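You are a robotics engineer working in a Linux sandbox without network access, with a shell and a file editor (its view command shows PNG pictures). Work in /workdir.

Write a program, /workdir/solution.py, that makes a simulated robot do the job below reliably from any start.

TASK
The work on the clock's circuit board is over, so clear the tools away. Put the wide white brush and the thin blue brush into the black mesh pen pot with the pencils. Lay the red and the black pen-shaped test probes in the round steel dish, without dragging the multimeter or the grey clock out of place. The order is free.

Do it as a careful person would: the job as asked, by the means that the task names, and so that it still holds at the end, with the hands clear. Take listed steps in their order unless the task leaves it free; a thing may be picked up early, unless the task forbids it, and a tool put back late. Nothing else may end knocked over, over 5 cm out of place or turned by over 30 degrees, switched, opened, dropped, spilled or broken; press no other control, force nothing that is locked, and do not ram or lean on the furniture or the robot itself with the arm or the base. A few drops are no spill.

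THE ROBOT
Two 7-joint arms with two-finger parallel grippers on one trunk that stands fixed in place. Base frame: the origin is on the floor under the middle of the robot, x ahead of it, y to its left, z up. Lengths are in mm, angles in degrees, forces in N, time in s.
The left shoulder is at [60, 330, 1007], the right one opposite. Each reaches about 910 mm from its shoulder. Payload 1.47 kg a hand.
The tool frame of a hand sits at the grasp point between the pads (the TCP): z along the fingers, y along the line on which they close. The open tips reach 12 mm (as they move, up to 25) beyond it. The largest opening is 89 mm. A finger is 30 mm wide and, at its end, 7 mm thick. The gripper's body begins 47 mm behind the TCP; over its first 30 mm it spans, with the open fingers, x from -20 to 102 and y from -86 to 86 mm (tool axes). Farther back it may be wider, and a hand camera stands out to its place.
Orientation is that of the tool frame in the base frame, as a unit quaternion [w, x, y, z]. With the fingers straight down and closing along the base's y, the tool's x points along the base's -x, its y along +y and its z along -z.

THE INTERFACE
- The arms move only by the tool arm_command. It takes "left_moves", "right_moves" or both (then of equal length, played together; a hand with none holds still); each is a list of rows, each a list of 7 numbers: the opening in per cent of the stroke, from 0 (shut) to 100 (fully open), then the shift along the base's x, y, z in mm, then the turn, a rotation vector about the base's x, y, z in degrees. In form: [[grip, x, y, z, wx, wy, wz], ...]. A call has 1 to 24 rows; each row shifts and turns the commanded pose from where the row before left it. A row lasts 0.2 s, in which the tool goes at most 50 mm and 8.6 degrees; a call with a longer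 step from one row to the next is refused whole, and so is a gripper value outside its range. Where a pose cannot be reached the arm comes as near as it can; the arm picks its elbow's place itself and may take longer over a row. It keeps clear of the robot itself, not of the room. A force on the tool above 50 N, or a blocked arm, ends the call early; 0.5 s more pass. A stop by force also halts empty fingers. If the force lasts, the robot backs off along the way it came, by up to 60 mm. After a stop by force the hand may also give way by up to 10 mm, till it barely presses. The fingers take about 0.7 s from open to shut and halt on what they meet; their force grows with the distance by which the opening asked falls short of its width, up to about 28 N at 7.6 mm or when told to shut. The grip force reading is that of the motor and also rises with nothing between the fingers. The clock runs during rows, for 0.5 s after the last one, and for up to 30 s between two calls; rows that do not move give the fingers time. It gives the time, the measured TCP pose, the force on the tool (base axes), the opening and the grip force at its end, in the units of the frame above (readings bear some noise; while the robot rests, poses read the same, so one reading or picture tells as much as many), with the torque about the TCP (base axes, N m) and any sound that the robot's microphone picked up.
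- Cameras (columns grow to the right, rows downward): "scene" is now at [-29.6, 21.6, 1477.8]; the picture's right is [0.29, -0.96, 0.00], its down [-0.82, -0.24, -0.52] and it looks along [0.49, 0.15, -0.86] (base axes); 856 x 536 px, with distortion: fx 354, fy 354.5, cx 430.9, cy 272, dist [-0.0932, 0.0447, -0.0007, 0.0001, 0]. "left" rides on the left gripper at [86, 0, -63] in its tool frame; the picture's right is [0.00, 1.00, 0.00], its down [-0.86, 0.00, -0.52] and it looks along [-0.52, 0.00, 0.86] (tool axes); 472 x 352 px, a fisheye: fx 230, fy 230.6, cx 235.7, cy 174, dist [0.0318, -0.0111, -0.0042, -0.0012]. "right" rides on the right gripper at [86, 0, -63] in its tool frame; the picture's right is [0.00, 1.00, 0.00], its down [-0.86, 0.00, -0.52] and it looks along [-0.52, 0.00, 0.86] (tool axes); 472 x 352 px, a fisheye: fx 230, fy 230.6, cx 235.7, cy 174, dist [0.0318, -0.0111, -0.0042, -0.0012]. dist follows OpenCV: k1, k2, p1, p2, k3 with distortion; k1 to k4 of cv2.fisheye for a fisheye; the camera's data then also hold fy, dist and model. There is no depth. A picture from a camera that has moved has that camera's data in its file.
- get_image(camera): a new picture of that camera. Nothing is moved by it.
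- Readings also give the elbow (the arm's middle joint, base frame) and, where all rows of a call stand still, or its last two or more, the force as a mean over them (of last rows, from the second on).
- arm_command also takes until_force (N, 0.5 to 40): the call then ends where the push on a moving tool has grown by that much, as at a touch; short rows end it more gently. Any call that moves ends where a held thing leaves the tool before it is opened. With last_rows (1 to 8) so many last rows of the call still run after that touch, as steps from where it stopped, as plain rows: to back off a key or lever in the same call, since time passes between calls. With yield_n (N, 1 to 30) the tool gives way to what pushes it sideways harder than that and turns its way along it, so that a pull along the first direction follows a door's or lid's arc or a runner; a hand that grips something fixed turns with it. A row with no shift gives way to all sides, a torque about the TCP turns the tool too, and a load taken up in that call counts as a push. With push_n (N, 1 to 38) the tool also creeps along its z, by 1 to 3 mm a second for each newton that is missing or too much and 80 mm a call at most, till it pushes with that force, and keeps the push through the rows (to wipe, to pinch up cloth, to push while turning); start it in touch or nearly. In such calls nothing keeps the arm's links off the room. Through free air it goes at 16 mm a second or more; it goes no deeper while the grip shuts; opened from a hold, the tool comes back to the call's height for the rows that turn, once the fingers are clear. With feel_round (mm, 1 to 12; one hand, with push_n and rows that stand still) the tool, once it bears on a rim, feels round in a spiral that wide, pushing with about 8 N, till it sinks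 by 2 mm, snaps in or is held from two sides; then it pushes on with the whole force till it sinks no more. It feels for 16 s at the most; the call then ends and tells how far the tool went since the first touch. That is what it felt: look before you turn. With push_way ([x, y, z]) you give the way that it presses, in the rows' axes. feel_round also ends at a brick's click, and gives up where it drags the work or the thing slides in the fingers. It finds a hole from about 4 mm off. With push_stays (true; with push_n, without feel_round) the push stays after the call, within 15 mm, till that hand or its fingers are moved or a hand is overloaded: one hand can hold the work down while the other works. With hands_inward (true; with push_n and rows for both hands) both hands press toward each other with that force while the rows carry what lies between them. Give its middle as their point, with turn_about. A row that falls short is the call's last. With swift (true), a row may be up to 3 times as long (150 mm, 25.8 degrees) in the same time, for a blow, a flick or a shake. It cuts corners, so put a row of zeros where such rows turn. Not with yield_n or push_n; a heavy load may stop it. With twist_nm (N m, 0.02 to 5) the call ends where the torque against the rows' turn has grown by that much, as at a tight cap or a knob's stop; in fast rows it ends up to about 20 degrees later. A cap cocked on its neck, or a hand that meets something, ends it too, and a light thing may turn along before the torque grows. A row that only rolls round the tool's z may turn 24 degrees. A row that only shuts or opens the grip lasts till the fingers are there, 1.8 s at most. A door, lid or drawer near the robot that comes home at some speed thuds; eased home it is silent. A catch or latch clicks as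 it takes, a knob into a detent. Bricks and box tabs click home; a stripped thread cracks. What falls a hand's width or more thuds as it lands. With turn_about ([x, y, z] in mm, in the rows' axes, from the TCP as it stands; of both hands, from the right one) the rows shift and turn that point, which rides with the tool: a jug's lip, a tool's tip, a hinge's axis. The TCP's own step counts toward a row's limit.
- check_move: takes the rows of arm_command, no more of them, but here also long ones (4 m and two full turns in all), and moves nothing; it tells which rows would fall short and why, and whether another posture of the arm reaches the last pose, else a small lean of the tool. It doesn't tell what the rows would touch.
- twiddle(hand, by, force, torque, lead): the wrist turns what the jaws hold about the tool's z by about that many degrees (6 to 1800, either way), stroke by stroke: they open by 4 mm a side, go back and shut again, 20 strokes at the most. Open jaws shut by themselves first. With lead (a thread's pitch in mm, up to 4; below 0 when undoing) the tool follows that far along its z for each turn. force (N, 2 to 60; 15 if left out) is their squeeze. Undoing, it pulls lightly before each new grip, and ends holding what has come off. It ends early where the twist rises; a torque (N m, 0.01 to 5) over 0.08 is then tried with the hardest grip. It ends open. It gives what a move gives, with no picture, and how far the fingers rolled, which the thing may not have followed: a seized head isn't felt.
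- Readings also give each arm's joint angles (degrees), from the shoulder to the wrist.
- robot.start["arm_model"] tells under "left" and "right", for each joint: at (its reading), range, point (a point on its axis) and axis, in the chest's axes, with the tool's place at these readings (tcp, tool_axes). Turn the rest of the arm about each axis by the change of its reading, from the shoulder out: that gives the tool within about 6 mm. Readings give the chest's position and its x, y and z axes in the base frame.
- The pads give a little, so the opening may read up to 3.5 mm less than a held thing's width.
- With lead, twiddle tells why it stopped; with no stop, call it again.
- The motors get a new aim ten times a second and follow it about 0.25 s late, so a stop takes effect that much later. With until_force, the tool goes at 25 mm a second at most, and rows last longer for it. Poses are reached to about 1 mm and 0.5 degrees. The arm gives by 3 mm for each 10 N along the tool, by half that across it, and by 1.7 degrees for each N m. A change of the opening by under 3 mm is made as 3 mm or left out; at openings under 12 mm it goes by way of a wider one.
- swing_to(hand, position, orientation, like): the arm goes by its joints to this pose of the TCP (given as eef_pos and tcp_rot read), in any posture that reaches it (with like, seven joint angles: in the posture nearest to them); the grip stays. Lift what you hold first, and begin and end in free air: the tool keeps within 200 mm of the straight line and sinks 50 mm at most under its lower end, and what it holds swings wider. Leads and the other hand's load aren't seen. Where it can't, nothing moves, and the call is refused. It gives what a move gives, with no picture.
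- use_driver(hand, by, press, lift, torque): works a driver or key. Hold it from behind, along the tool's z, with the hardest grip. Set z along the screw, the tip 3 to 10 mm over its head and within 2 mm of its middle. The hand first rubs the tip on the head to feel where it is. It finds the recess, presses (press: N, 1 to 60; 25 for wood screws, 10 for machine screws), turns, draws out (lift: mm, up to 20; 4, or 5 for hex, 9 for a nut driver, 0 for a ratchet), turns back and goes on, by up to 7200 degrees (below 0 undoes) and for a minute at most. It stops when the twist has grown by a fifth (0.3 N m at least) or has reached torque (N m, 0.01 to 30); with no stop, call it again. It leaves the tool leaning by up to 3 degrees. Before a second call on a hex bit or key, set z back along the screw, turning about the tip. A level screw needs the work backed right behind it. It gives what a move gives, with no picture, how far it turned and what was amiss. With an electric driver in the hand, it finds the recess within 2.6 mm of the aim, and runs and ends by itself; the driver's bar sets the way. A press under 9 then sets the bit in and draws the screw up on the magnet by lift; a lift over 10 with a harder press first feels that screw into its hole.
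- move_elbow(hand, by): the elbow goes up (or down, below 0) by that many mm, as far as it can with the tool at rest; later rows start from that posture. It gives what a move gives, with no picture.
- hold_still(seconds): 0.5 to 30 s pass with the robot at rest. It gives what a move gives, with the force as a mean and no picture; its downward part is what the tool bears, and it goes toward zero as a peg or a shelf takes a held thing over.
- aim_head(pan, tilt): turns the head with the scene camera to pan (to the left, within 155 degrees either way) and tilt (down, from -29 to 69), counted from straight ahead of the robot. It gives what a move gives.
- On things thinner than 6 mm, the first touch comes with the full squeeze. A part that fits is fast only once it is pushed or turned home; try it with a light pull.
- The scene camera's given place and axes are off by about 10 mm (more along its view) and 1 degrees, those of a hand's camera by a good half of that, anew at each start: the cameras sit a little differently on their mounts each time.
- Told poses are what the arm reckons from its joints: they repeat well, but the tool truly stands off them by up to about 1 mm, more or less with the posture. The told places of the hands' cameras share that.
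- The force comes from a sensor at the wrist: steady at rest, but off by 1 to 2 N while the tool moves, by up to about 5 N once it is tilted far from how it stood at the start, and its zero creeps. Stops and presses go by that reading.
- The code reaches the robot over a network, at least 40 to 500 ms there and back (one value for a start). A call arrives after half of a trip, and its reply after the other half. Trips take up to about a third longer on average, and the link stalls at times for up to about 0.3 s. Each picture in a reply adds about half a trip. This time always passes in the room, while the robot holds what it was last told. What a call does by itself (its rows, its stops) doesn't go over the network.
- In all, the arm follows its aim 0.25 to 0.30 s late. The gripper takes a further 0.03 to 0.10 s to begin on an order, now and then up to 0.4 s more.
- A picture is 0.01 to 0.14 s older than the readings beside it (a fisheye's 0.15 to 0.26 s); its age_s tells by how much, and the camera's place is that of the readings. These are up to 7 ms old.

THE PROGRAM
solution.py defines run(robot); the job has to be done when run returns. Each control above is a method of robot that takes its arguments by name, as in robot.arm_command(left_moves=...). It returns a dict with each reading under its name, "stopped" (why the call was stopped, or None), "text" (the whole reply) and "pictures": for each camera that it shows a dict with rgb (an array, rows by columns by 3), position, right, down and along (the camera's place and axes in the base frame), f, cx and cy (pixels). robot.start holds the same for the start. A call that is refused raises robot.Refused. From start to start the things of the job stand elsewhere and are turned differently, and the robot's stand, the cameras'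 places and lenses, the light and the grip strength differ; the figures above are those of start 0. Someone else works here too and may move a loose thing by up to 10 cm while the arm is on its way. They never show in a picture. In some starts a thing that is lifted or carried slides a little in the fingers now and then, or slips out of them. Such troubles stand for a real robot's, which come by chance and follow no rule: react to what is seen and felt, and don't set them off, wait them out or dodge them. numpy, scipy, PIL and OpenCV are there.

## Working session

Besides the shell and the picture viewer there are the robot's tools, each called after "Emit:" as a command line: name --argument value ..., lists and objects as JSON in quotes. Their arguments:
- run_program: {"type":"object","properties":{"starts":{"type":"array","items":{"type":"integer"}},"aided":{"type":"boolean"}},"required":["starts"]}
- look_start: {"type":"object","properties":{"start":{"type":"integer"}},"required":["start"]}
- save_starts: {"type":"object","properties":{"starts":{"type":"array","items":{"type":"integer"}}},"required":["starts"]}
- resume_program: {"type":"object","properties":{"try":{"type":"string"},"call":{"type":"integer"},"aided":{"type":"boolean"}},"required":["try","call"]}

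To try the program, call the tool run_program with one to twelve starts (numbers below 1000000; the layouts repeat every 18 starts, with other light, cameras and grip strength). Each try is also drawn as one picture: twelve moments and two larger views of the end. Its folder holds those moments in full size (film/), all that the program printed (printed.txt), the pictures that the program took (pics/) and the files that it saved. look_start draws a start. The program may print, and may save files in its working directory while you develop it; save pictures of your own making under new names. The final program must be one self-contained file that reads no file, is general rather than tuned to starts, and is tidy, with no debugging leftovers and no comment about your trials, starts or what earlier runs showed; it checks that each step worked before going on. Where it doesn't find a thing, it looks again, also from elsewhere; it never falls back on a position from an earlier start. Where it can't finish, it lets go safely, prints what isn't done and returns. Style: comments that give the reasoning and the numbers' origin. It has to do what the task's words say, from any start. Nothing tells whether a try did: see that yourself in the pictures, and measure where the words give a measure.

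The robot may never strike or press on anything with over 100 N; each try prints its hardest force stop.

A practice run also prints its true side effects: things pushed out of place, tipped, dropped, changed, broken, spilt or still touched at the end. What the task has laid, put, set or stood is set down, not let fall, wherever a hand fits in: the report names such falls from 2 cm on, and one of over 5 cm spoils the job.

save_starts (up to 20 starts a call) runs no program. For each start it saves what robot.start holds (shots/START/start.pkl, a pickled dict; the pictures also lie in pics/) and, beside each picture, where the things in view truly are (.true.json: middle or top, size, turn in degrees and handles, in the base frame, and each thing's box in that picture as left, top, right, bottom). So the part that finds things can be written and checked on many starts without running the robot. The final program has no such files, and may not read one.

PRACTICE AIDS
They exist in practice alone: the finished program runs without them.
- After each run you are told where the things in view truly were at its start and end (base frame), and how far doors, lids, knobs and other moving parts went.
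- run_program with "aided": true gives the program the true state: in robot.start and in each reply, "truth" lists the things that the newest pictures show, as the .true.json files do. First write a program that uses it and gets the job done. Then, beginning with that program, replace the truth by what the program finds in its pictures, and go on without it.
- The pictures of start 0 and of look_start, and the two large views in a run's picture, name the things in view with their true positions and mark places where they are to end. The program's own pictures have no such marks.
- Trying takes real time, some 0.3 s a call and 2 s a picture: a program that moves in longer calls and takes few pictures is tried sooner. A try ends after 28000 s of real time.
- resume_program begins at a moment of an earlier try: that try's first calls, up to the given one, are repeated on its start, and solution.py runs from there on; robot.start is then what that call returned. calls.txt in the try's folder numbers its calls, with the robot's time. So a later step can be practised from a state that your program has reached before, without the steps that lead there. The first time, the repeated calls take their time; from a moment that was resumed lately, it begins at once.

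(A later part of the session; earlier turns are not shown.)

```bash
cd /workdir && ls && wc -l src/*.py && cp -r src dev/src_033
```

```text
build.py
dev
mont.py
pics
runs
shots
show.py
solution.py
src
start0
tab.py
v
  157 src/a_head.py
  209 src/b_view.py
  260 src/c_find.py
  196 src/d_arm.py
  121 src/e_desk.py
  280 src/f_plan.py
  516 src/g_job.py
 1739 total
```

```bash
cd /workdir && cat src/f_plan.py
```

```text
# ---------------------------------------------------------------------------------- planning

@dataclass(frozen=True)
class Handling:
    """How a tool is gripped and where it belongs."""
    side: str           # the arm on its container's side
    home: str
    span: tuple         # where along it the fingers may go for putting it away: from, best, to
    width: float        # what the fingers then read


# A brush is held by its ferrule, so that the fingers end above the pot's rim when its handle
# stands on the floor. A probe is held on the even part of its body, behind the collar.
HANDLING = {BLACK_PROBE: Handling("left", "dish", (-38, -8, 6), 8.5),
            RED_PROBE: Handling("left", "dish", (-38, -8, 6), 8.5),
            BLUE_BRUSH: Handling("right", "pot", (38, 54, 62), 6.0),
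            WHITE_BRUSH: Handling("right", "pot", (40, 45, 50), 26.0)}
PAD_END = 23.2          # beyond the TCP; the pads end 2 mm short of the finger tips
HOVER = 85.0            # the height above a grip from which the hand looks and to which it lifts
SPARE = 13.0            # how much wider than a thing the fingers open round it


@dataclass
class Pose:
    """A planned pose of the tool, reached in a straight line from the posture that lies above it."""
    position: np.ndarray
    tool: np.ndarray
    above: np.ndarray
    approach: np.ndarray        # from the pose to that posture
    gap: float                  # the fingers' opening on that line
    cost: float


def shortfall(clearance, wanted):
    """The cost of having less than is wanted.

    Costs only rank the choices: about 10 is a slight drawback, and about 100 a risk of touching.
    """
    return np.maximum(wanted - clearance, 0) ** 2


class Planner:
    """Chooses postures and ways for one arm."""

    def __init__(self, arm, other, desk):
        self.arm, self.other, self.desk, self.chain = arm, other, desk, arm.chain

    def hand(self, positions, tools, gap):
        return positions[..., None, :] + hand_points(round(gap)) @ tools.swapaxes(-1, -2)

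    def body_clearance(self, joints):
        """Of the arm's links (55 mm in radius) from the desk, the room and the other arm, per posture."""
        links = self.chain.links(joints)
        camera = self.other.position + self.other.tool @ CAMERA_AT
        others = np.vstack([self.other.chain.links(self.other.joints[None])[0], self.other.position, camera])
        position, tool = self.chain.forward(joints)[:2]
        mine = np.concatenate([links, position[:, None], (position + tool @ CAMERA_AT)[:, None]], 1)
        return np.min([(self.desk.room_distance(links) - 55).min(1),
                       (links[..., 2] - 55 - self.desk.floor - CLUTTER_HEIGHT).min(1) + 10,
                       (self.desk.things_distance(links[:, :-7]) - 55).min(1),
                       norm(mine[:, :, None] - others).min((1, 2)) - 130], 0)

    def free_clearance(self, joints, gap, held=None):
        """Of the arm, the hand and what it holds from everything, per posture."""
        positions, tools = self.chain.forward(joints)[:2]
        points = self.hand(positions, tools, gap)[:, ::3]
        if held:
            points = np.concatenate([points, positions[:, None] + held.line(8) @ tools.swapaxes(1, 2)], 1)
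        distance = np.min([self.desk.things_distance(points, held and held.shape), self.desk.room_distance(points),
                           points[..., 2] - self.desk.floor - CLUTTER_HEIGHT], 0)
        return np.minimum(distance.min(1), self.body_clearance(joints))

    def route(self, start, goal, gap, held=None):
        """The lowest way by the joints that is clear, as postures, or None.

        A straight line between the postures is arched by raising the shoulder. Near its ends the
        way need only be as clear as the ends are.
        """
        t = np.linspace(0, 1, max(4, int(np.abs(goal - start).max() / 4) + 2))
        for arch in (0, 4, 9, 16, 25):
            way = start + t[:, None] * (goal - start)
            way[:, 1] -= arch * np.sin(np.pi * t) ** 0.6
            check = np.unique(np.linspace(0, len(t) - 1, 17).astype(int))
            clearance = self.free_clearance(way[check], gap, held)
            wanted = np.minimum(22, np.minimum(clearance[0] - 3 + 70 * t, clearance[-1] - 3 + 70 * (1 - t)))
            if (clearance >= wanted[check]).all():
                return way
        return None

    def travel(self, joints, start=None):
        """How far the joints have to go; those at the shoulder sweep the most room and count most."""
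        start = self.arm.joints if start is None else start
        return np.abs(joints - start) @ [1, 1, 0.5, 0.5, 0.6, 0.6, 0.5]

    def viewpoint(self, target, places):
        """A posture whose camera looks at the target from one of the places, the earlier the better."""
        cases = list(product(range(len(places)), np.arange(0, 360, 20.0)))
        index, bearing = np.array([c[0] for c in cases]), np.array([c[1] for c in cases])
        cameras = np.array(places)[index]
        # The camera looks 31 degrees off the fingers; the target goes 9 degrees nearer to the
        # picture's upper edge, since the fingers fill its lower part.
        sight = unit(target - cameras)
        level = frame(sight, heading(10.0) + 0.3 * UP)
        tools = level @ turn(UP, bearing) @ turn(np.array([0, 1.0, 0]), 22.0)
        joints, sound = self.chain.inverse(cameras - tools @ CAMERA_AT, tools)
        cost = (60 * index + self.travel(joints) * 0.5 + 250 * (1 + tools[:, 2, 2])
                + shortfall(self.chain.margin(joints), 15))
        for i in np.argsort(cost):
            if sound[i] and self.free_clearance(joints[i][None], 89)[0] > 25:
                return joints[i]
        return None

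    def clear_steps(self, positions, shape):
        """Through how many of the positions the hand gets, as it is turned and opened, close over the desk."""
        hand = self.hand(positions, self.arm.tool, self.arm.gap)
        # A lead that arches up is mapped as clutter too, but only as a thin one.
        clear = ((self.desk.things_distance(hand, shape).min(1) > 3) & (self.desk.clutter_distance(hand).min(1) > -6)
                 & (self.desk.room_distance(hand).min(1) > 3))
        return int(np.cumprod(clear).sum())

    def widest(self, positions, shape, gap):
        """How far the fingers can go on opening at all of the positions, 8 mm clear of other things."""
        for wider in np.arange(gap + 8, 89, 8):
            if self.desk.things_distance(self.hand(positions, self.arm.tool, wider), shape).min() < 8:
                break
            gap = wider
        return gap

    def reachable(self, positions, tools, approaches, rolls=(0,)):
        """(index, posture above, cost) of the poses for which the whole approach is within reach."""
        found = []
        for roll in rolls:
            low, low_sound = self.chain.inverse(positions, tools, roll=roll)
            high, high_sound = self.chain.inverse(positions + approaches, tools, low)
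            # Near a joint's limit, a straight elbow or a straight wrist, the arm follows rows badly.
            cost = 0.1 * (shortfall(np.minimum(self.chain.margin(low), self.chain.margin(high)), 18)
                          + shortfall(np.minimum(low[:, 3], high[:, 3]), 48) + shortfall(high[:, 5], 35))
            sound = low_sound & high_sound & (np.abs(high - low).max(1) < 60) & (low[:, 4] * roll >= 0)
            if sound.any():
                sound[sound] = np.minimum(self.body_clearance(low[sound]), self.body_clearance(high[sound])) > 0
            found += [(i, high[i], cost[i]) for i in np.flatnonzero(sound)]
        return found

    def grips(self, stick, span, gap, least_cost):
        """Ways to take the stick from above."""
        shape, desk = stick.shape, self.desk
        cases = np.array(list(product(np.arange(span[0], span[2] + 1, 4.0 if span[2] - span[0] < 60 else 10.0),
                                      (1, -1), (0, 4, -4, 8, -8, 14, -14, 22, -22), (0, 4, -4, 8, -8, 14, -14))))
        along, side, pitch, roll = cases.T
        across = unit(np.cross(UP, stick.axis))
        downward = turn(stick.axis, roll) @ turn(across, pitch) @ np.cross(across, stick.axis)
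        tools = frame(downward, side[:, None] * stick.axis)
        # The stick goes 9 mm deep between the pads, or as deep as the ground lets the tips go.
        positions = stick.at(along) - downward * (tip_reach(gap) - 9)
        corners = np.array(list(product((-15, 15), (-gap / 2 - 7, gap / 2 + 7), [25])))     # of the finger tips
        tips = positions[:, None] + corners @ tools.swapaxes(1, 2)
        positions[:, 2] += np.maximum(0, desk.ground(stick.at(along)) - tips[..., 2].min(1))
        # The length of stick that lies well within the pads decides how firmly it is held.
        inside = (stick.at(along[:, None] + np.arange(-20, 21)) - positions[:, None]) @ tools
        bite = ((np.abs(inside[..., 0]) < 15) & (inside[..., 2] < PAD_END)).sum(1)
        # With a roll, one finger stays off the ground and may pass over what is as thin as the blue brush.
        thin = stick.at(along)[:, 2] - desk.ground(stick.at(along)) < 4.5
        cost = (least_cost + 0.02 * (along - span[1]) ** 2 + 0.04 * pitch ** 2 + np.where(thin, 10, 0.15) * roll ** 2
                + 0.25 * shortfall(bite, 24))
        # A lead that is gripped along with a probe may tow the meter: this is its length in the jaws' way.
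        jaws = grid(np.arange(-17, 18, 2), np.arange(-gap / 2 - 7, gap / 2 + 8, 2), PAD_END).reshape(-1, 3)
        cost += 2 * desk.cell(desk.leads, positions[:, None] + jaws @ tools.swapaxes(1, 2)).sum(1)
        grips, keep = [], np.flatnonzero(bite >= 6)
        for i, above, strain in self.reachable(positions[keep], tools[keep], np.tile(UP * HOVER, (len(keep), 1))):
            grips.append(Pose(positions[keep[i]], tools[keep[i]], above, UP * HOVER, gap, cost[keep[i]] + strain))
        for grip in grips:
            hand = self.hand(grip.position, grip.tool, gap)
            swept = hand + np.arange(0, 4)[:, None, None] * grip.approach / 3
            things = min(desk.things_distance(swept[:, ::2], shape).min(), desk.room_distance(hand[::4]).min())
            body = hand[hand_points(round(gap))[:, 2] < -40]
            clutter = min(desk.clutter_distance(hand).min(), (body[:, 2] - desk.floor).min() - 8)
            # The map also shows clutter where the mat is merely hidden, so that never rules a grip out.
            grip.cost += (4 * shortfall(things, 7) + 1000 * (things < 1) + shortfall(max(clutter, -2), 6)
                          + 80 * ramp(clutter, -2, -10))
        return [grip for grip in grips if grip.cost < 1000]

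    def placing(self, held, goals, start, gap, shunned=(), stay=0.0):
        """The best pose that brings the held stick to one of the goals, and the way there.

        A goal is (middle, axis, the way the fingers should point, approach, cost). With stay, each
        millimetre and degree that the hand has to go from its start costs that much.
        """
        desk = self.desk
        centres, axes, pointing, approaches, costs = [np.array(column) for column in zip(*goals)]
        tools = frame(axes, pointing) @ frame(held.axis, UP).T
        positions = centres - tools @ held.centre
        upright = abs(axes[0, 2]) > 0.7
        rolls = (90, -90) if upright else (0,)      # a level hand needs the forearm rolled, either way
        here, facing = self.chain.forward(start[None])[:2]
        costs = costs + stay * (norm(positions + approaches - here) + angle_between(tools, facing[0]))
        poses = [Pose(positions[i], tools[i], above, approaches[i], gap,
                      costs[i] + strain + 0.1 * self.travel(above, start))
                 for i, above, strain in self.reachable(positions, tools, approaches, rolls)]
        best, routes = None, 0
        for pose in sorted(poses, key=lambda pose: pose.cost):
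            if (best and pose.cost >= best[0].cost) or routes > 25:
                break
            if any(norm(pose.position - place) < 8 for place in shunned):
                continue
            moves = [0 * UP, pose.approach / 6, pose.approach / 3]
            if upright:     # the open hand leaves a standing brush upward, then backward
                moves += [moves[-1] - 25 * pose.tool[:, 2], moves[-1] - 50 * pose.tool[:, 2]]
            hand = self.hand(pose.position + np.array(moves), pose.tool, gap)[:, ::2]
            clearance = min(desk.things_distance(hand, held.shape).min(), desk.room_distance(hand[:, ::2]).min(),
                            desk.clutter_distance(hand[0]).min() + 8,
                            hand[..., 2].min() - desk.floor + 8 * (not upright))
            pose.cost += 0.6 * shortfall(clearance, 16 if upright else 6)
            if (clearance < 2 and upright) or (best and pose.cost >= best[0].cost):
                continue
            routes += 1
            way = self.route(start, pose.above, 25, held)
            if way is not None:
                best = pose, way
        return best

    def in_dish(self, stick):
        """Goals on the dish's floor, side by side, with the leads leaving toward the desk's front edge.

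        The black lead often lies across the red probe and is taken along by it. To spare the meter,
        the red probe gets the side next to it, and a probe that is over the dish is hardly turned.
        """
        goals, desk, shape = [], self.desk, stick.shape
        wanted = unit(stick.axis * [1, 1, 0]) if desk.over_dish(stick.centre) else heading(15.0)
        side = -14 if shape is RED_PROBE else 14
        for bearing, offset in product(np.arange(5, 360, 10.0), (-24, -14, 0, 14, 24)):
            # 8 degrees nose down, it rests on its tip and collar before its lead has to bend over the rim.
            axis, shift = unit(heading(bearing) - 0.14 * UP), offset * heading(bearing + 90)
            centre = desk.dish + shift + UP * (DISH_FLOOR + shape.half_height + 4)
            others = [other.distance(Stick(shape, centre, axis).line()).min() for other in desk.sticks.values()
                      if other.shape is not shape]
            cost = 60 * (1 - axis @ wanted) + 0.05 * (shift[1] - side) ** 2 + 0.5 * shortfall(min(others + [99]), 22)
            goals.append((centre, axis, -UP, UP * 60, cost))
        return goals

    def in_pot(self, shape):
        """Goals in the pot, handle down, in the room left by what stands there, leaning to the rim."""
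        desk, radius = self.desk, shape.parts[0][2]
        stands = []
        for bearing, foot_radius, swing in product(np.arange(0, 360, 15.0), (12, 17, 22), (0, -25, 25)):
            foot = desk.pot + foot_radius * heading(bearing) + UP * POT_FLOOR
            rim = desk.pot + (POT_RADIUS - radius - 8) * heading(bearing + swing) + UP * POT_HEIGHT
            axis = unit(rim - foot)
            line = foot + np.arange(0, 2 * shape.half_length, 4)[:, None] * axis
            others = [stick.distance(line).min() - other.parts[0][2] for other, stick in desk.sticks.items()
                      if other is not shape]
            cost = 0.4 * shortfall(min(others + [99]) - radius, 14) + 0.02 * (foot_radius - 17) ** 2
            stands.append((cost, bearing, foot + shape.half_length * axis, axis))
        chosen = []
        for stand in sorted(stands, key=lambda stand: stand[0]):
            if len(chosen) < 10 and all(norm(stand[2] - other[2]) > 7 for other in chosen):
                chosen.append(stand)
        # The approach starts with the foot above the pencils, which end 135 mm over the mat.
        # A hand that points to the right would hide the pot from the other hand's camera.
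        return [(centre, axis, heading(bearing), axis * 145 / axis[2], cost + 0.02 * shortfall(bearing, 0))
                for (cost, _, centre, axis), bearing in product(chosen, np.arange(-50, 131, 10.0))]

    def on_mat(self, stick):
        """Goals on bare mat close by, well within reach, where the hand has room all along the stick."""
        desk, shape = self.desk, stick.shape
        spots = grid(*desk.window(stick.centre, 260, 20), desk.floor + shape.half_height).reshape(-1, 3)
        spots = spots[norm(spots[:, :2] - self.chain.points[0, :2]) < 630]
        goals = []
        for bearing in np.arange(0, 360, 30.0):
            axis, across = heading(bearing), heading(bearing + 90)
            outline = (np.linspace(-1, 1, 25)[:, None, None] * (shape.half_length + 8) * axis
                       + np.linspace(-1, 1, 7)[:, None] * (shape.half_width + 20) * across).reshape(-1, 3)
            points = spots[:, None] + outline
            room, heights = desk.things_distance(points, shape).min(1), desk.cell(desk.heights, points)
            cost = (0.15 * norm(spots - stick.centre) + 15 * (1 - axis @ stick.axis) + 0.05 * shortfall(room, 65)
                    + 300 * (heights > 0).mean(1))
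            bare = (heights.max(1) <= 12) & (room > 10) & (points[..., 0].min(1) > desk.front + 10)
            goals += [(spots[i], axis, -UP, UP * 70, cost[i]) for i in np.flatnonzero(bare)]
        return sorted(goals, key=lambda goal: goal[-1])[:150]
```

```bash
cd /workdir && cat src/g_job.py
```

```text
# ---------------------------------------------------------------------------------- the job

# The first look over the desk: (camera's place, heading, tilt of the hand). The hand turns a lot
# between the views, which is what lets the camera's mount be told from the mat's height.
SURVEY = {"right": [((500, -60, 1090), -40, 10), ((600, -110, 1070), -100, 28), ((720, -130, 1070), -170, 31),
                    ((660, 40, 1040), -150, 22), ((540, -70, 1070), -200, 20), ((580, -300, 1060), -270, -4)],
          "left": [((510, 330, 1080), 40, 10), ((620, 460, 1030), 110, 25), ((760, 480, 1020), 190, 31),
                   ((700, 280, 1020), 170, 25), ((560, 260, 1030), 100, 20), ((620, 540, 1040), 265, -4)]}
SURVEYED = {"right": (-350, 250), "left": (50, 680)}
REST = {"right": ((450, -340, 1150), -180, 10), "left": ((450, 400, 1150), 180, 10)}
# Camera places for a close look, the best first: (radius round the spot, shift toward the shoulder,
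# height), and for watching the pot from the side: (distance, height).
CLOSE_VIEWS = ((110, 0, 250), (120, 0, 300), (110, 60, 270), (120, 40, 350), (70, 120, 320))
SIDE_VIEWS = ((240, 350), (280, 390), (210, 450))
ROUGH_FLOOR = 750.0     # a desk's usual height; the calibration starts from it


class Job:
    def __init__(self, robot):
        self.arms = {side: Arm(robot, side) for side in ("right", "left")}
        self.desk = Desk(ROUGH_FLOOR)
        self.planners = {side: Planner(arm, self.other(arm), self.desk) for side, arm in self.arms.items()}
        self.recent = None      # (spot, views) of the last look round, till something is handled
        self.origin = None      # where the tool in the hand lay, as a goal for putting it back
        self.watching = False   # whether the idle hand's camera is on the pot
        self.done = set()       # the tools that have been seen in their places

    def other(self, arm):
        return self.arms["left" if arm.side == "right" else "right"]

    # ------------------------------------------------------------------ moving

    def posture(self, arm, camera, bearing, tilt):
        """The joints that bring the camera to a place, with the hand so turned and tilted from straight down."""
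        tool = turn(UP, bearing) @ turn(np.array([0, 1.0, 0]), tilt) @ np.diag([-1.0, 1, -1])
        return arm.chain.inverse((camera - tool @ CAMERA_AT)[None], tool[None])[0][0]

    def go(self, arm, joints):
        """Take the empty hand to a posture."""
        if np.abs(joints - arm.joints).max() < 2:
            return
        way = self.planners[arm.side].route(arm.joints, joints, arm.gap)
        if way is None:
            arm.withdraw(60)
            way = self.planners[arm.side].route(arm.joints, joints, arm.gap)
        if way is None:
            raise Setback(f"no clear way for the {arm.side} arm")
        arched = np.abs(way - np.linspace(way[0], way[-1], len(way))).max() > 1
        stops = sorted({len(way) // 5, len(way) * 4 // 5, len(way) - 1}) if arched else [len(way) - 1]
        for last, stop in zip([0] + stops, stops):
            if stop > last and not arm.swing(way[stop]):
                arm.follow(list(zip(*arm.chain.forward(way[last + 1:stop + 1])[:2])), 40, 8)

    def carry(self, arm, way):
        """Take the hand with its load gently along a way."""
        poses = list(zip(*arm.chain.forward(way[1:])[:2]))
        if arm.can_follow(poses):
            arm.follow(poses, 30, 6)
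        elif not all(arm.swing(joints) for joints in way[::-5][::-1]):
            raise Setback("the robot refused the way")

    def rest(self, arm):
        self.go(arm, self.posture(arm, *REST[arm.side]))

    def take_turn(self, arm):
        """Only one arm works at a time."""
        self.rest(self.other(arm))
        return self.planners[arm.side]

    # ------------------------------------------------------------------ looking

    def learn_colours(self, arm, views, floor):
        arm.palette = Palette(views, grid(np.arange(490, 800, 3), np.arange(-260, 580, 3), floor).reshape(-1, 3))
        for view in views:
            view.classify(arm.palette)

    def calibrate_camera(self, arm):
        """Look over the arm's half of the desk, twice if need be; returns the views and the mat's height."""
        views, cells = [], (np.arange(380.0, 920), np.arange(*SURVEYED[arm.side], 1.0))
        arm.jaws(89)
        for offset in ((0, 0, 0), (-35, 20, 15)):
            for camera, bearing, tilt in SURVEY[arm.side]:
                if arm.swing(self.posture(arm, np.add(camera, offset), bearing, tilt)):
                    views.append(arm.look())
            self.learn_colours(arm, views, ROUGH_FLOOR)
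            arm.mount, floor, error = calibrate(views, *cells, ROUGH_FLOOR)
            if error < 1.2:     # about one pixel on the mat
                break
        arm.swing(self.posture(arm, *REST[arm.side]))
        if error > 3:
            raise Setback(f"the {arm.side} camera's views of the desk do not agree")
        self.learn_colours(arm, views, floor)
        return views, floor

    def survey(self):
        """Calibrate both cameras, map the desk and note where everything is."""
        desk, views, floors = self.desk, {}, {}
        for side, arm in self.arms.items():
            views[side], floors[side] = self.calibrate_camera(arm)
        if abs(floors["left"] - floors["right"]) > 6:
            raise Setback("the two cameras do not agree on the desk's height")
        desk.floor = (floors["left"] + floors["right"]) / 2
        for side, ys in (("right", desk.ys[desk.ys < 170]), ("left", desk.ys[desk.ys >= 170])):
            desk.map_clutter(views[side], desk.xs, ys)
        desk.find_edges()
        for shape, handling in HANDLING.items():
            low, high = SURVEYED[handling.side]
            middle = np.array([desk.front + 200, (low + high) / 2])
            self.find_home(handling.home, views[handling.side], middle, 300)
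            self.find_stick(shape, views[handling.side], middle, 300)

    def find_home(self, home, views, spot, reach):
        """Look for the pot or the dish within reach of a spot; tells whether it is there."""
        desk = self.desk
        score, place = (find_pot if home == "pot" else find_dish)(views, desk.floor, *desk.window(spot, reach, 6))
        if score < (0.25 if home == "pot" else 0.35):       # half of what a clear view gives
            return False
        setattr(desk, home, place)
        desk.field = None
        if home == "dish":
            for view in views:
                view.mark_dish(place)
        elif len(views) > 1:
            for pencil in PENCILS:
                stick = find_standing(pencil, views, place)
                if stick.score > pencil.least:
                    desk.sticks[pencil] = stick
        return True

    def find_stick(self, shape, views, spot, reach, last=None):
        """Look for a tool within reach of a spot, in and on its container, and where it last was."""
        desk, home = self.desk, HANDLING[shape].home
        found = [find_lying(shape, views, desk.mat, desk.bears, *desk.window(spot, reach))]
        if home == "pot" and desk.pot is not None:
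            raised = find_raised(shape, views, desk.mat, desk.pot)
            touching = norm(raised.line()[:, :2] - desk.pot[:2]).min() < POT_RADIUS + 15
            found += [find_standing(shape, views, desk.pot)] + [raised] * int(touching)
        if home == "dish" and desk.dish is not None:
            inside = [find_lying(shape, views, desk.bowl, desk.bears, *desk.window(desk.dish, DISH_FLOOR_RADIUS))]
            if last and desk.over_dish(last.centre):
                inside.append(find_rolled(last, views, desk.bowl, desk.bears))
            found = ([stick for stick in found if not desk.over_dish(stick.centre)]
                     + [stick for stick in inside if desk.over_dish(stick.centre)])
        # Mesh and pencils hide much of what is in the pot, and steel gives less contrast than the mat.
        lenience = 0.5 if home == "pot" else 0.6
        found = [stick for stick in found if stick.score > shape.least * (lenience if self.is_home(stick) else 1)]
        if not found:
            return None

        def likelihood(stick):
            """A thing is moved by 10 cm at the most, so a find farther off counts less."""
            strayed = ramp(norm(stick.centre - last.centre), 110, 250) if last else 0
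            return stick.score * (1.25 if self.is_home(stick) else 1) * (1 - 0.3 * strayed)
        desk.sticks[shape] = max(found, key=likelihood)
        return desk.sticks[shape]

    def look_round(self, spot):
        """Three views of a spot from different sides. The containers near it are found anew."""
        if self.recent and norm(self.recent[0] - spot[:2]) < 60:
            return self.recent[1]
        desk, arm = self.desk, self.arms["left" if spot[1] > self.desk.right + 480 else "right"]
        planner, views = self.take_turn(arm), []
        target = np.r_[spot[:2], desk.floor + 25]
        inward = unit((arm.chain.points[0] - target) * [1, 1, 0])
        for bearing in (105, 0, -105):
            places = [target + turn(UP, bearing) @ inward * radius + inward * pull + UP * height
                      for radius, pull, height in CLOSE_VIEWS]
            joints = planner.viewpoint(target, places)
            if joints is not None:
                self.go(arm, joints)
                if arm.gap < 80:
                    arm.jaws(89)
                views.append(arm.look())
        if len(views) < 2:
            raise Setback("no viewpoint within reach")
        for home in ("pot", "dish"):
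            place = getattr(desk, home)
            if place is not None and norm(place[:2] - spot[:2]) < 220:
                self.find_home(home, views, place, 130)
        self.recent = spot[:2], views
        return views

    def search_spots(self, near):
        """The place where a thing was last seen, then all the mat, the nearest parts first."""
        desk = self.desk
        spots = [np.array([desk.front + 190, y]) for y in np.linspace(desk.right + 130, desk.left - 130, 4)]
        return spots if near is None else [near[:2]] + sorted(spots, key=lambda spot: norm(spot - near[:2]))

    def locate(self, shape):
        """A fresh, close view of a tool, and of the clutter round it."""
        last = self.desk.sticks.pop(shape, None)
        for spot in self.search_spots(last and last.centre):
            views = self.look_round(spot)
            stick = self.find_stick(shape, views, spot, 250, last)
            if stick and norm(stick.centre[:2] - self.recent[0]) > 90:
                views = self.look_round(stick.centre)
                stick = self.find_stick(shape, views, stick.centre, 150, last)
            if stick:
                self.desk.map_clutter(views, *self.desk.window(stick.centre, 170), without=stick)
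                return stick
        self.desk.sticks.pop(shape, None)
        return None

    def locate_home(self, home):
        for spot in self.search_spots(getattr(self.desk, home)):
            if self.find_home(home, self.look_round(spot), spot, 200):
                return
        raise Setback(f"the {home} was not found")

    def is_home(self, stick):
        """A probe lies well inside the dish; a brush stands low in the pot and comes out through its rim."""
        desk, (foot, top) = self.desk, sorted(stick.line()[[0, -1]], key=lambda end: end[2])
        if HANDLING[stick.shape].home == "dish":
            return (desk.dish is not None and norm(stick.centre[:2] - desk.dish[:2]) < 42
                    and foot[2] < desk.floor + DISH_HEIGHT)
        if desk.pot is None or top[2] < desk.floor + POT_HEIGHT + 15:
            return False
        at_rim = foot + (top - foot) * (desk.floor + POT_HEIGHT - foot[2]) / (top[2] - foot[2])
        return foot[2] < desk.floor + 30 and norm(np.array([foot, at_rim])[:, :2] - desk.pot[:2]).max() < POT_RADIUS + 2

    def watch(self, arm):
        """Up to two views by the idle hand of the pot and of the brush that hangs above it."""
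        watcher, pot = self.other(arm), self.desk.pot
        views, taken = [], []
        watcher.jaws(89)
        # A brush swivels about the line on which the fingers close, so that is the best line of sight.
        for bearing in sorted(np.arange(30.0, 181, 15), key=lambda bearing: -abs(heading(bearing) @ arm.tool[:, 1])):
            hidden = heading(bearing) @ arm.tool[:, 2] <= -0.6      # behind the hand that holds the brush
            if len(views) < 2 and not hidden and all(abs(bearing - other) > 35 for other in taken):
                places = [pot + heading(bearing) * out + UP * height for out, height in SIDE_VIEWS]
                joints = self.planners[watcher.side].viewpoint(pot + UP * 120, places)
                if joints is not None:
                    self.go(watcher, joints)
                    views.append(watcher.look())
                    taken.append(bearing)
        return views

    def see_in_hand(self, arm, views):
        """Measure how the stick sits between the pads, where it can only have swivelled and slid."""
        stick, closing, pads = arm.held_stick(), arm.tool[:, 1], arm.position + 18 * arm.tool[:, 2]
        shape, best = replace(stick.shape, wide=tuple(closing)), np.zeros(3)
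        # Swivel, slide along its line and shift across it: first roughly, then finely.
        for ranges in ((np.arange(-45, 46, 2), np.arange(-30, 31, 10), (-4, 0, 4)),
                       (np.arange(-2, 2.1, 0.5), (0,), np.arange(-3, 4)), ((0,), np.arange(-40, 41, 2), (0,))):
            changes = best + np.array(list(product(*ranges)))
            swivel = turn(closing, changes[:, 0])
            axes = swivel @ stick.axis
            centres = (pads + swivel @ (stick.centre - pads) + changes[:, 1:2] * axes
                       + changes[:, 2:] * np.cross(closing, stick.axis))
            scores, cover = stick_scores(shape, views, centres, axes)
            # The sum of what is seen counts: the mean would gain by hiding the handle's faint end.
            # A change has to better that sum by some per cent for each centimetre or ten degrees.
            i = np.argmax(scores * np.maximum(cover, 0.5 * len(views)) * (1 - np.abs(changes) @ [0.004, 0.004, 0.015]))
            best = changes[i]
        if scores[i] > 0.4 * shape.least:
            arm.hold(Stick(stick.shape, centres[i], axes[i]))

    # ------------------------------------------------------------------ handling

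    def goals(self, planner, stick, home):
        """Places in the pot, in the dish, on the mat, or back where the stick was taken from."""
        if home == "mat":
            return planner.on_mat(stick)
        if home == "back":
            return [self.origin] + planner.on_mat(stick)
        return planner.in_pot(stick.shape) if home == "pot" else planner.in_dish(stick)

    def choose_grip(self, planner, stick, home, span, shunned):
        """The grip that is best together with the placing that it allows, or None."""
        goals, grips = self.goals(planner, stick, home), []
        # A narrow opening has to be aimed better, so it is only taken where a wide one has no room.
        for spare, cost in ((SPARE, 0), (SPARE / 2, 25)):
            if not grips or grips[0].cost > cost:
                grips += planner.grips(stick, span, HANDLING[stick.shape].width + spare, cost)
                grips = sorted((grip for grip in grips if all(norm(grip.position - p) > 7 for p in shunned)),
                               key=lambda grip: grip.cost)
        best = None, np.inf
        # The hand can face either way along the stick, which leads to quite different placings.
        for facing in (1, -1):
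            for grip in [grip for grip in grips if facing * grip.tool[:, 0] @ stick.axis > 0][:2] if goals else []:
                plan = planner.placing(in_tool(stick, grip.position, grip.tool), goals, grip.above, grip.gap)
                if plan and grip.cost + plan[0].cost < best[1]:
                    best = grip, grip.cost + plan[0].cost
        return best[0]

    def put_away(self, stick, shunned):
        """Take a tool to its container, or first to a better place on the mat if it lies awkwardly."""
        shape, handling = stick.shape, HANDLING[stick.shape]
        if getattr(self.desk, handling.home) is None:
            self.locate_home(handling.home)
            return
        arm, home = self.arms[handling.side], handling.home
        grip = self.choose_grip(self.take_turn(arm), stick, home, handling.span, shunned)
        cost = grip.cost if grip else np.inf
        if cost > 160:      # a second handling has its own risks, so it has to be clearly better
            span = (-0.7 * shape.half_length, 0, handling.span[2])
            for helper in (arm, self.other(arm)):
                aside = self.choose_grip(self.take_turn(helper), stick, "mat", span, shunned)
                if aside and aside.cost + 130 < cost:
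                    arm, home, grip = helper, "mat", aside
                    break
        if grip is None:
            shunned.clear()
            raise Setback(f"no way to take the {shape.name}")
        self.take_turn(arm)
        self.recent = None
        self.pick_up(arm, stick, grip, shunned)
        self.put_down(arm, home)

    def pick_up(self, arm, stick, grip, shunned):
        """Go down round the tool, close the fingers and lift it."""
        shape, handling, desk = stick.shape, HANDLING[stick.shape], self.desk
        relative = frame(stick.axis, UP).T
        offset, tool = relative @ (grip.position - stick.centre), relative @ grip.tool
        arm.jaws(grip.gap)
        self.go(arm, grip.above)
        # Look on the way down, twice: the thing may have been moved since it was found. The second
        # time the fingers hide and shade much of it, so less of its score is asked for.
        for height, share_seen in ((20, 0.55), (6, 0.3)):
            stick = self.see_again(arm, stick, share_seen)
            position = stick.centre + frame(stick.axis, UP) @ offset
            position[2] = grip.position[2]
            arm.follow([(np.r_[position[:2], arm.position[2]], frame(stick.axis, UP) @ tool)])
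            if arm.feel(position + UP * height, 3, 5):
                shunned.append(grip.position)
                raise Setback(f"something is in the way to the {shape.name}")
        # Thin things are only held if the tips reach the ground, so that is felt for.
        low = stick.at((position - stick.centre) @ stick.axis)[2] - desk.ground(position) < 14
        if arm.feel(position - UP * (6 if low else 0), 2, 2):
            if arm.position[2] > position[2] + 6:
                shunned.append(grip.position)
                raise Setback(f"something is in the way to the {shape.name}")
            stick.centre[2] += min(0.0, arm.position[2] - position[2])
            if low and handling.home == "dish" and not desk.over_dish(stick.centre):
                self.comb(arm, stick)
            if low:
                arm.press()
        arm.jaws(0)
        if not EMPTY < arm.gap < handling.width + 6:
            arm.jaws(grip.gap)
            shunned.append(grip.position)
            raise Setback(f"the fingers missed the {shape.name}")
        overhang = 0.2 * shortfall(stick.centre[0] - desk.front, 45)
        self.origin = stick.centre, stick.axis, arm.tool[:, 2], grip.approach, overhang
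        arm.hold(stick)
        # The pads centre the stick and line it up.
        arm.held.centre[1] = arm.held.axis[1] = 0
        arm.held.axis = unit(arm.held.axis)
        # A lead may be caught under the meter and would tow it. The leads run to the desk's front
        # edge, so once a probe is above the clutter, it goes toward that edge as it rises.
        slack = np.clip(arm.position[0] - desk.front - 100, 0, 45) if handling.home == "dish" else 0
        lifts = [UP * CLUTTER_HEIGHT] + [grip.approach - [slack, 0, 0]] * (not desk.over_dish(stick.centre))
        arm.follow([(arm.position + lift, arm.tool) for lift in lifts], 15)

    def comb(self, arm, stick):
        """Run the open fingers along a probe and past its rear end, and come back.

        That pushes off a lead that lies across the probe. It would otherwise hook on the fingers
        and tow the meter, with too little force to be felt.
        """
        start = arm.position
        way = start + 3 * UP - np.outer(np.arange(0, (start - stick.at(-68.0)) @ stick.axis + 4, 4), stick.axis)
        way = way[:self.planners[arm.side].clear_steps(way, stick.shape)]
        if len(way) > 3 and arm.can_follow([(way[-1], arm.tool)]):
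            arm.follow([(way[0], arm.tool)])
            arm.feel(way[-1], 3, 5)
            arm.follow([(way[0], arm.tool), (start, arm.tool)], 8)

    def see_again(self, arm, stick, share_seen):
        """The stick as the hand that is over it sees it, which is best across its length."""
        view = arm.look()
        if self.desk.over_dish(stick.centre):
            view.mark_dish(self.desk.dish)
        seen = refine(stick, [view], [unit(np.cross(UP, stick.axis))], 2.5)
        aligned = Stick(stick.shape, seen.at((stick.centre - seen.centre) @ seen.axis), seen.axis, stick.score)
        if (seen.score < max(share_seen * stick.score, 0.7 * stick.shape.least)
                or aligned.apart(stick) > 12 or aligned.apart(seen) > 22):
            raise Setback(f"the {stick.shape.name} is not where it was")
        return aligned

    def put_down(self, arm, home):
        """Bring what the hand holds above its place, look, lower it by touch, and let go."""
        shape, gap, shunned = arm.held.shape, arm.gap + SPARE, []
        try:
            for attempt in range(5):
                pose = self.hover(arm, home, gap, shunned)
                # A touch well above the place is a rim or a pencil. If it keeps coming, the tool has
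                # turned in the fingers and one end is down already. In the dish, a probe may as well
                # rest on the other one and on the leads.
                if self.lower(arm, pose, home, max((10, 10, 18, 25, 35)[attempt], 18 * (home == "dish"))):
                    break
                shunned.append(pose.position)
                arm.follow([(pose.position + pose.approach, pose.tool)], 15)
            else:
                raise Setback(f"the {shape.name} did not go into its place")
        finally:
            self.desk.sticks[shape] = arm.held_stick() if arm.held else Stick(shape, arm.position, UP)
        # A brush that leans on a pad can hook on it and be lifted out, or topple in behind it and
        # tow the pot. So the fingers open as far as there is room, and again once above the pencils.
        way_out = arm.position + np.outer(np.linspace(0, 48, 5), unit(pose.approach))
        for stage in (0, 2):
            gap = self.planners[arm.side].widest(way_out[stage:], shape, gap) if home == "pot" else gap
            arm.jaws(gap)
            arm.follow([(way_out[stage + 2], arm.tool)], 12)
        arm.withdraw(30)

    def hover(self, arm, home, gap, shunned):
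        """Get above the place; each look from there may call for another pose. Returns the last."""
        planner, looked = self.planners[arm.side], False
        for look_again in (home in ("pot", "dish"),) * 2 + (False,):
            goals = self.goals(planner, arm.held_stick(), home)
            plan = goals and planner.placing(arm.held, goals, arm.joints, gap, shunned, stay=1.0 if looked else 0.0)
            near = plan and (norm(plan[0].position + plan[0].approach - arm.position) < 40
                             and angle_between(plan[0].tool, arm.tool) < 25)
            if near:
                arm.follow([(plan[0].position + plan[0].approach, plan[0].tool)], 15)
            else:
                if looked:      # the watching arm may be in the way
                    self.rest(self.other(arm))
                    self.watching = False
                    plan = goals and planner.placing(arm.held, goals, arm.joints, gap, shunned)
                if not plan:
                    raise Setback(f"no way to put the {arm.held.shape.name} in its place")
                self.carry(arm, plan[1])
            if (looked and near) or not look_again:
                return plan[0]
            self.look_before_placing(arm, home)
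            looked = True

    def look_before_placing(self, arm, home):
        """Find the container once more, and see how the tool sits in the fingers."""
        desk, before = self.desk, getattr(self.desk, home)
        views = self.watch(arm) if home == "pot" else [arm.look()]
        self.watching = home == "pot" and bool(views)
        if views and not self.find_home(home, views, before, 130):
            raise Setback(f"the {home} is not where it was")
        for shape, stick in desk.sticks.items():
            if shape in HANDLING and HANDLING[shape].home == home and norm(stick.centre[:2] - before[:2]) < 60:
                stick.centre = stick.centre + getattr(desk, home) - before
        if self.watching:
            self.see_in_hand(arm, views)

    def lower(self, arm, pose, home, tolerance):
        """Go down till the tool rests; tells whether that happened where it should."""
        way_down = -unit(pose.approach)
        if not arm.can_follow([(pose.position, pose.tool)]):
            return False
        if not arm.feel(pose.position - 14 * way_down, 2, 4) and not arm.feel(pose.position + 15 * way_down, 1.5, 2):
            return False
        if (pose.position - arm.position) @ way_down > tolerance:
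            return False
        if home == "pot" and self.watching:
            # The pot's floor feels just like the mat, so only a look tells that the pot is still there.
            before = self.desk.pot
            if self.find_home("pot", [self.other(arm).look()], before, 130) and norm(self.desk.pot - before) > 20:
                return False
        return True

    def recover(self):
        """Get both hands empty and clear of the desk."""
        self.recent = None
        for arm in self.arms.values():
            if arm.held:
                try:
                    self.rest(self.other(arm))
                    self.put_down(arm, "back")
                except Setback as setback:
                    print(f"Setback: {setback}.")
            if arm.held:
                arm.feel(np.r_[arm.position[:2], self.desk.floor], 2, 4)
            if arm.grip == 0:       # the fingers may still have hold of a lead
                arm.jaws(arm.gap + SPARE)
            if arm.position[2] < self.desk.floor + 180:
                arm.withdraw(self.desk.floor + 180 - arm.position[2])

    def attempt(self, step, *arguments):
        """Do a step; if it fails, say why and get the hands free."""
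        try:
            return step(*arguments)
        except Setback as setback:
            print(f"Setback: {setback}.")
        try:
            self.recover()
        except Setback as setback:
            print(f"Setback: {setback}.")

    def attend_to(self, shape, shunned):
        """Look where a tool is, and handle it unless it is in its place; tells whether it was seen."""
        stick = self.locate(shape)
        if stick and self.is_home(stick):
            self.done.add(shape)
        elif stick:
            # Whatever shares its container may be disturbed, and is looked at again afterwards.
            self.done -= {other for other in HANDLING if HANDLING[other].home == HANDLING[shape].home}
            self.put_away(stick, shunned)
        return stick is not None

    def work(self):
        """Go on till every tool has been seen in its place, or has had its share of attempts."""
        self.survey()
        shunned, attempts = {shape: [] for shape in HANDLING}, dict.fromkeys(HANDLING, 9)
        while waiting := [shape for shape in HANDLING if shape not in self.done and attempts[shape] > 0]:
            shape = waiting[0]
            seen = self.attempt(self.attend_to, shape, shunned[shape])
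            # A search of the whole mat that found nothing is made twice at the most.
            attempts[shape] -= 0 if shape in self.done else 5 if seen is False else 1


def run(robot):
    job = Job(robot)
    job.attempt(job.work)
    for arm in job.arms.values():
        job.attempt(job.rest, arm)
    for shape, handling in HANDLING.items():
        if shape not in job.done:
            print(f"Not done: the {shape.name} is not in the {handling.home}.")
```

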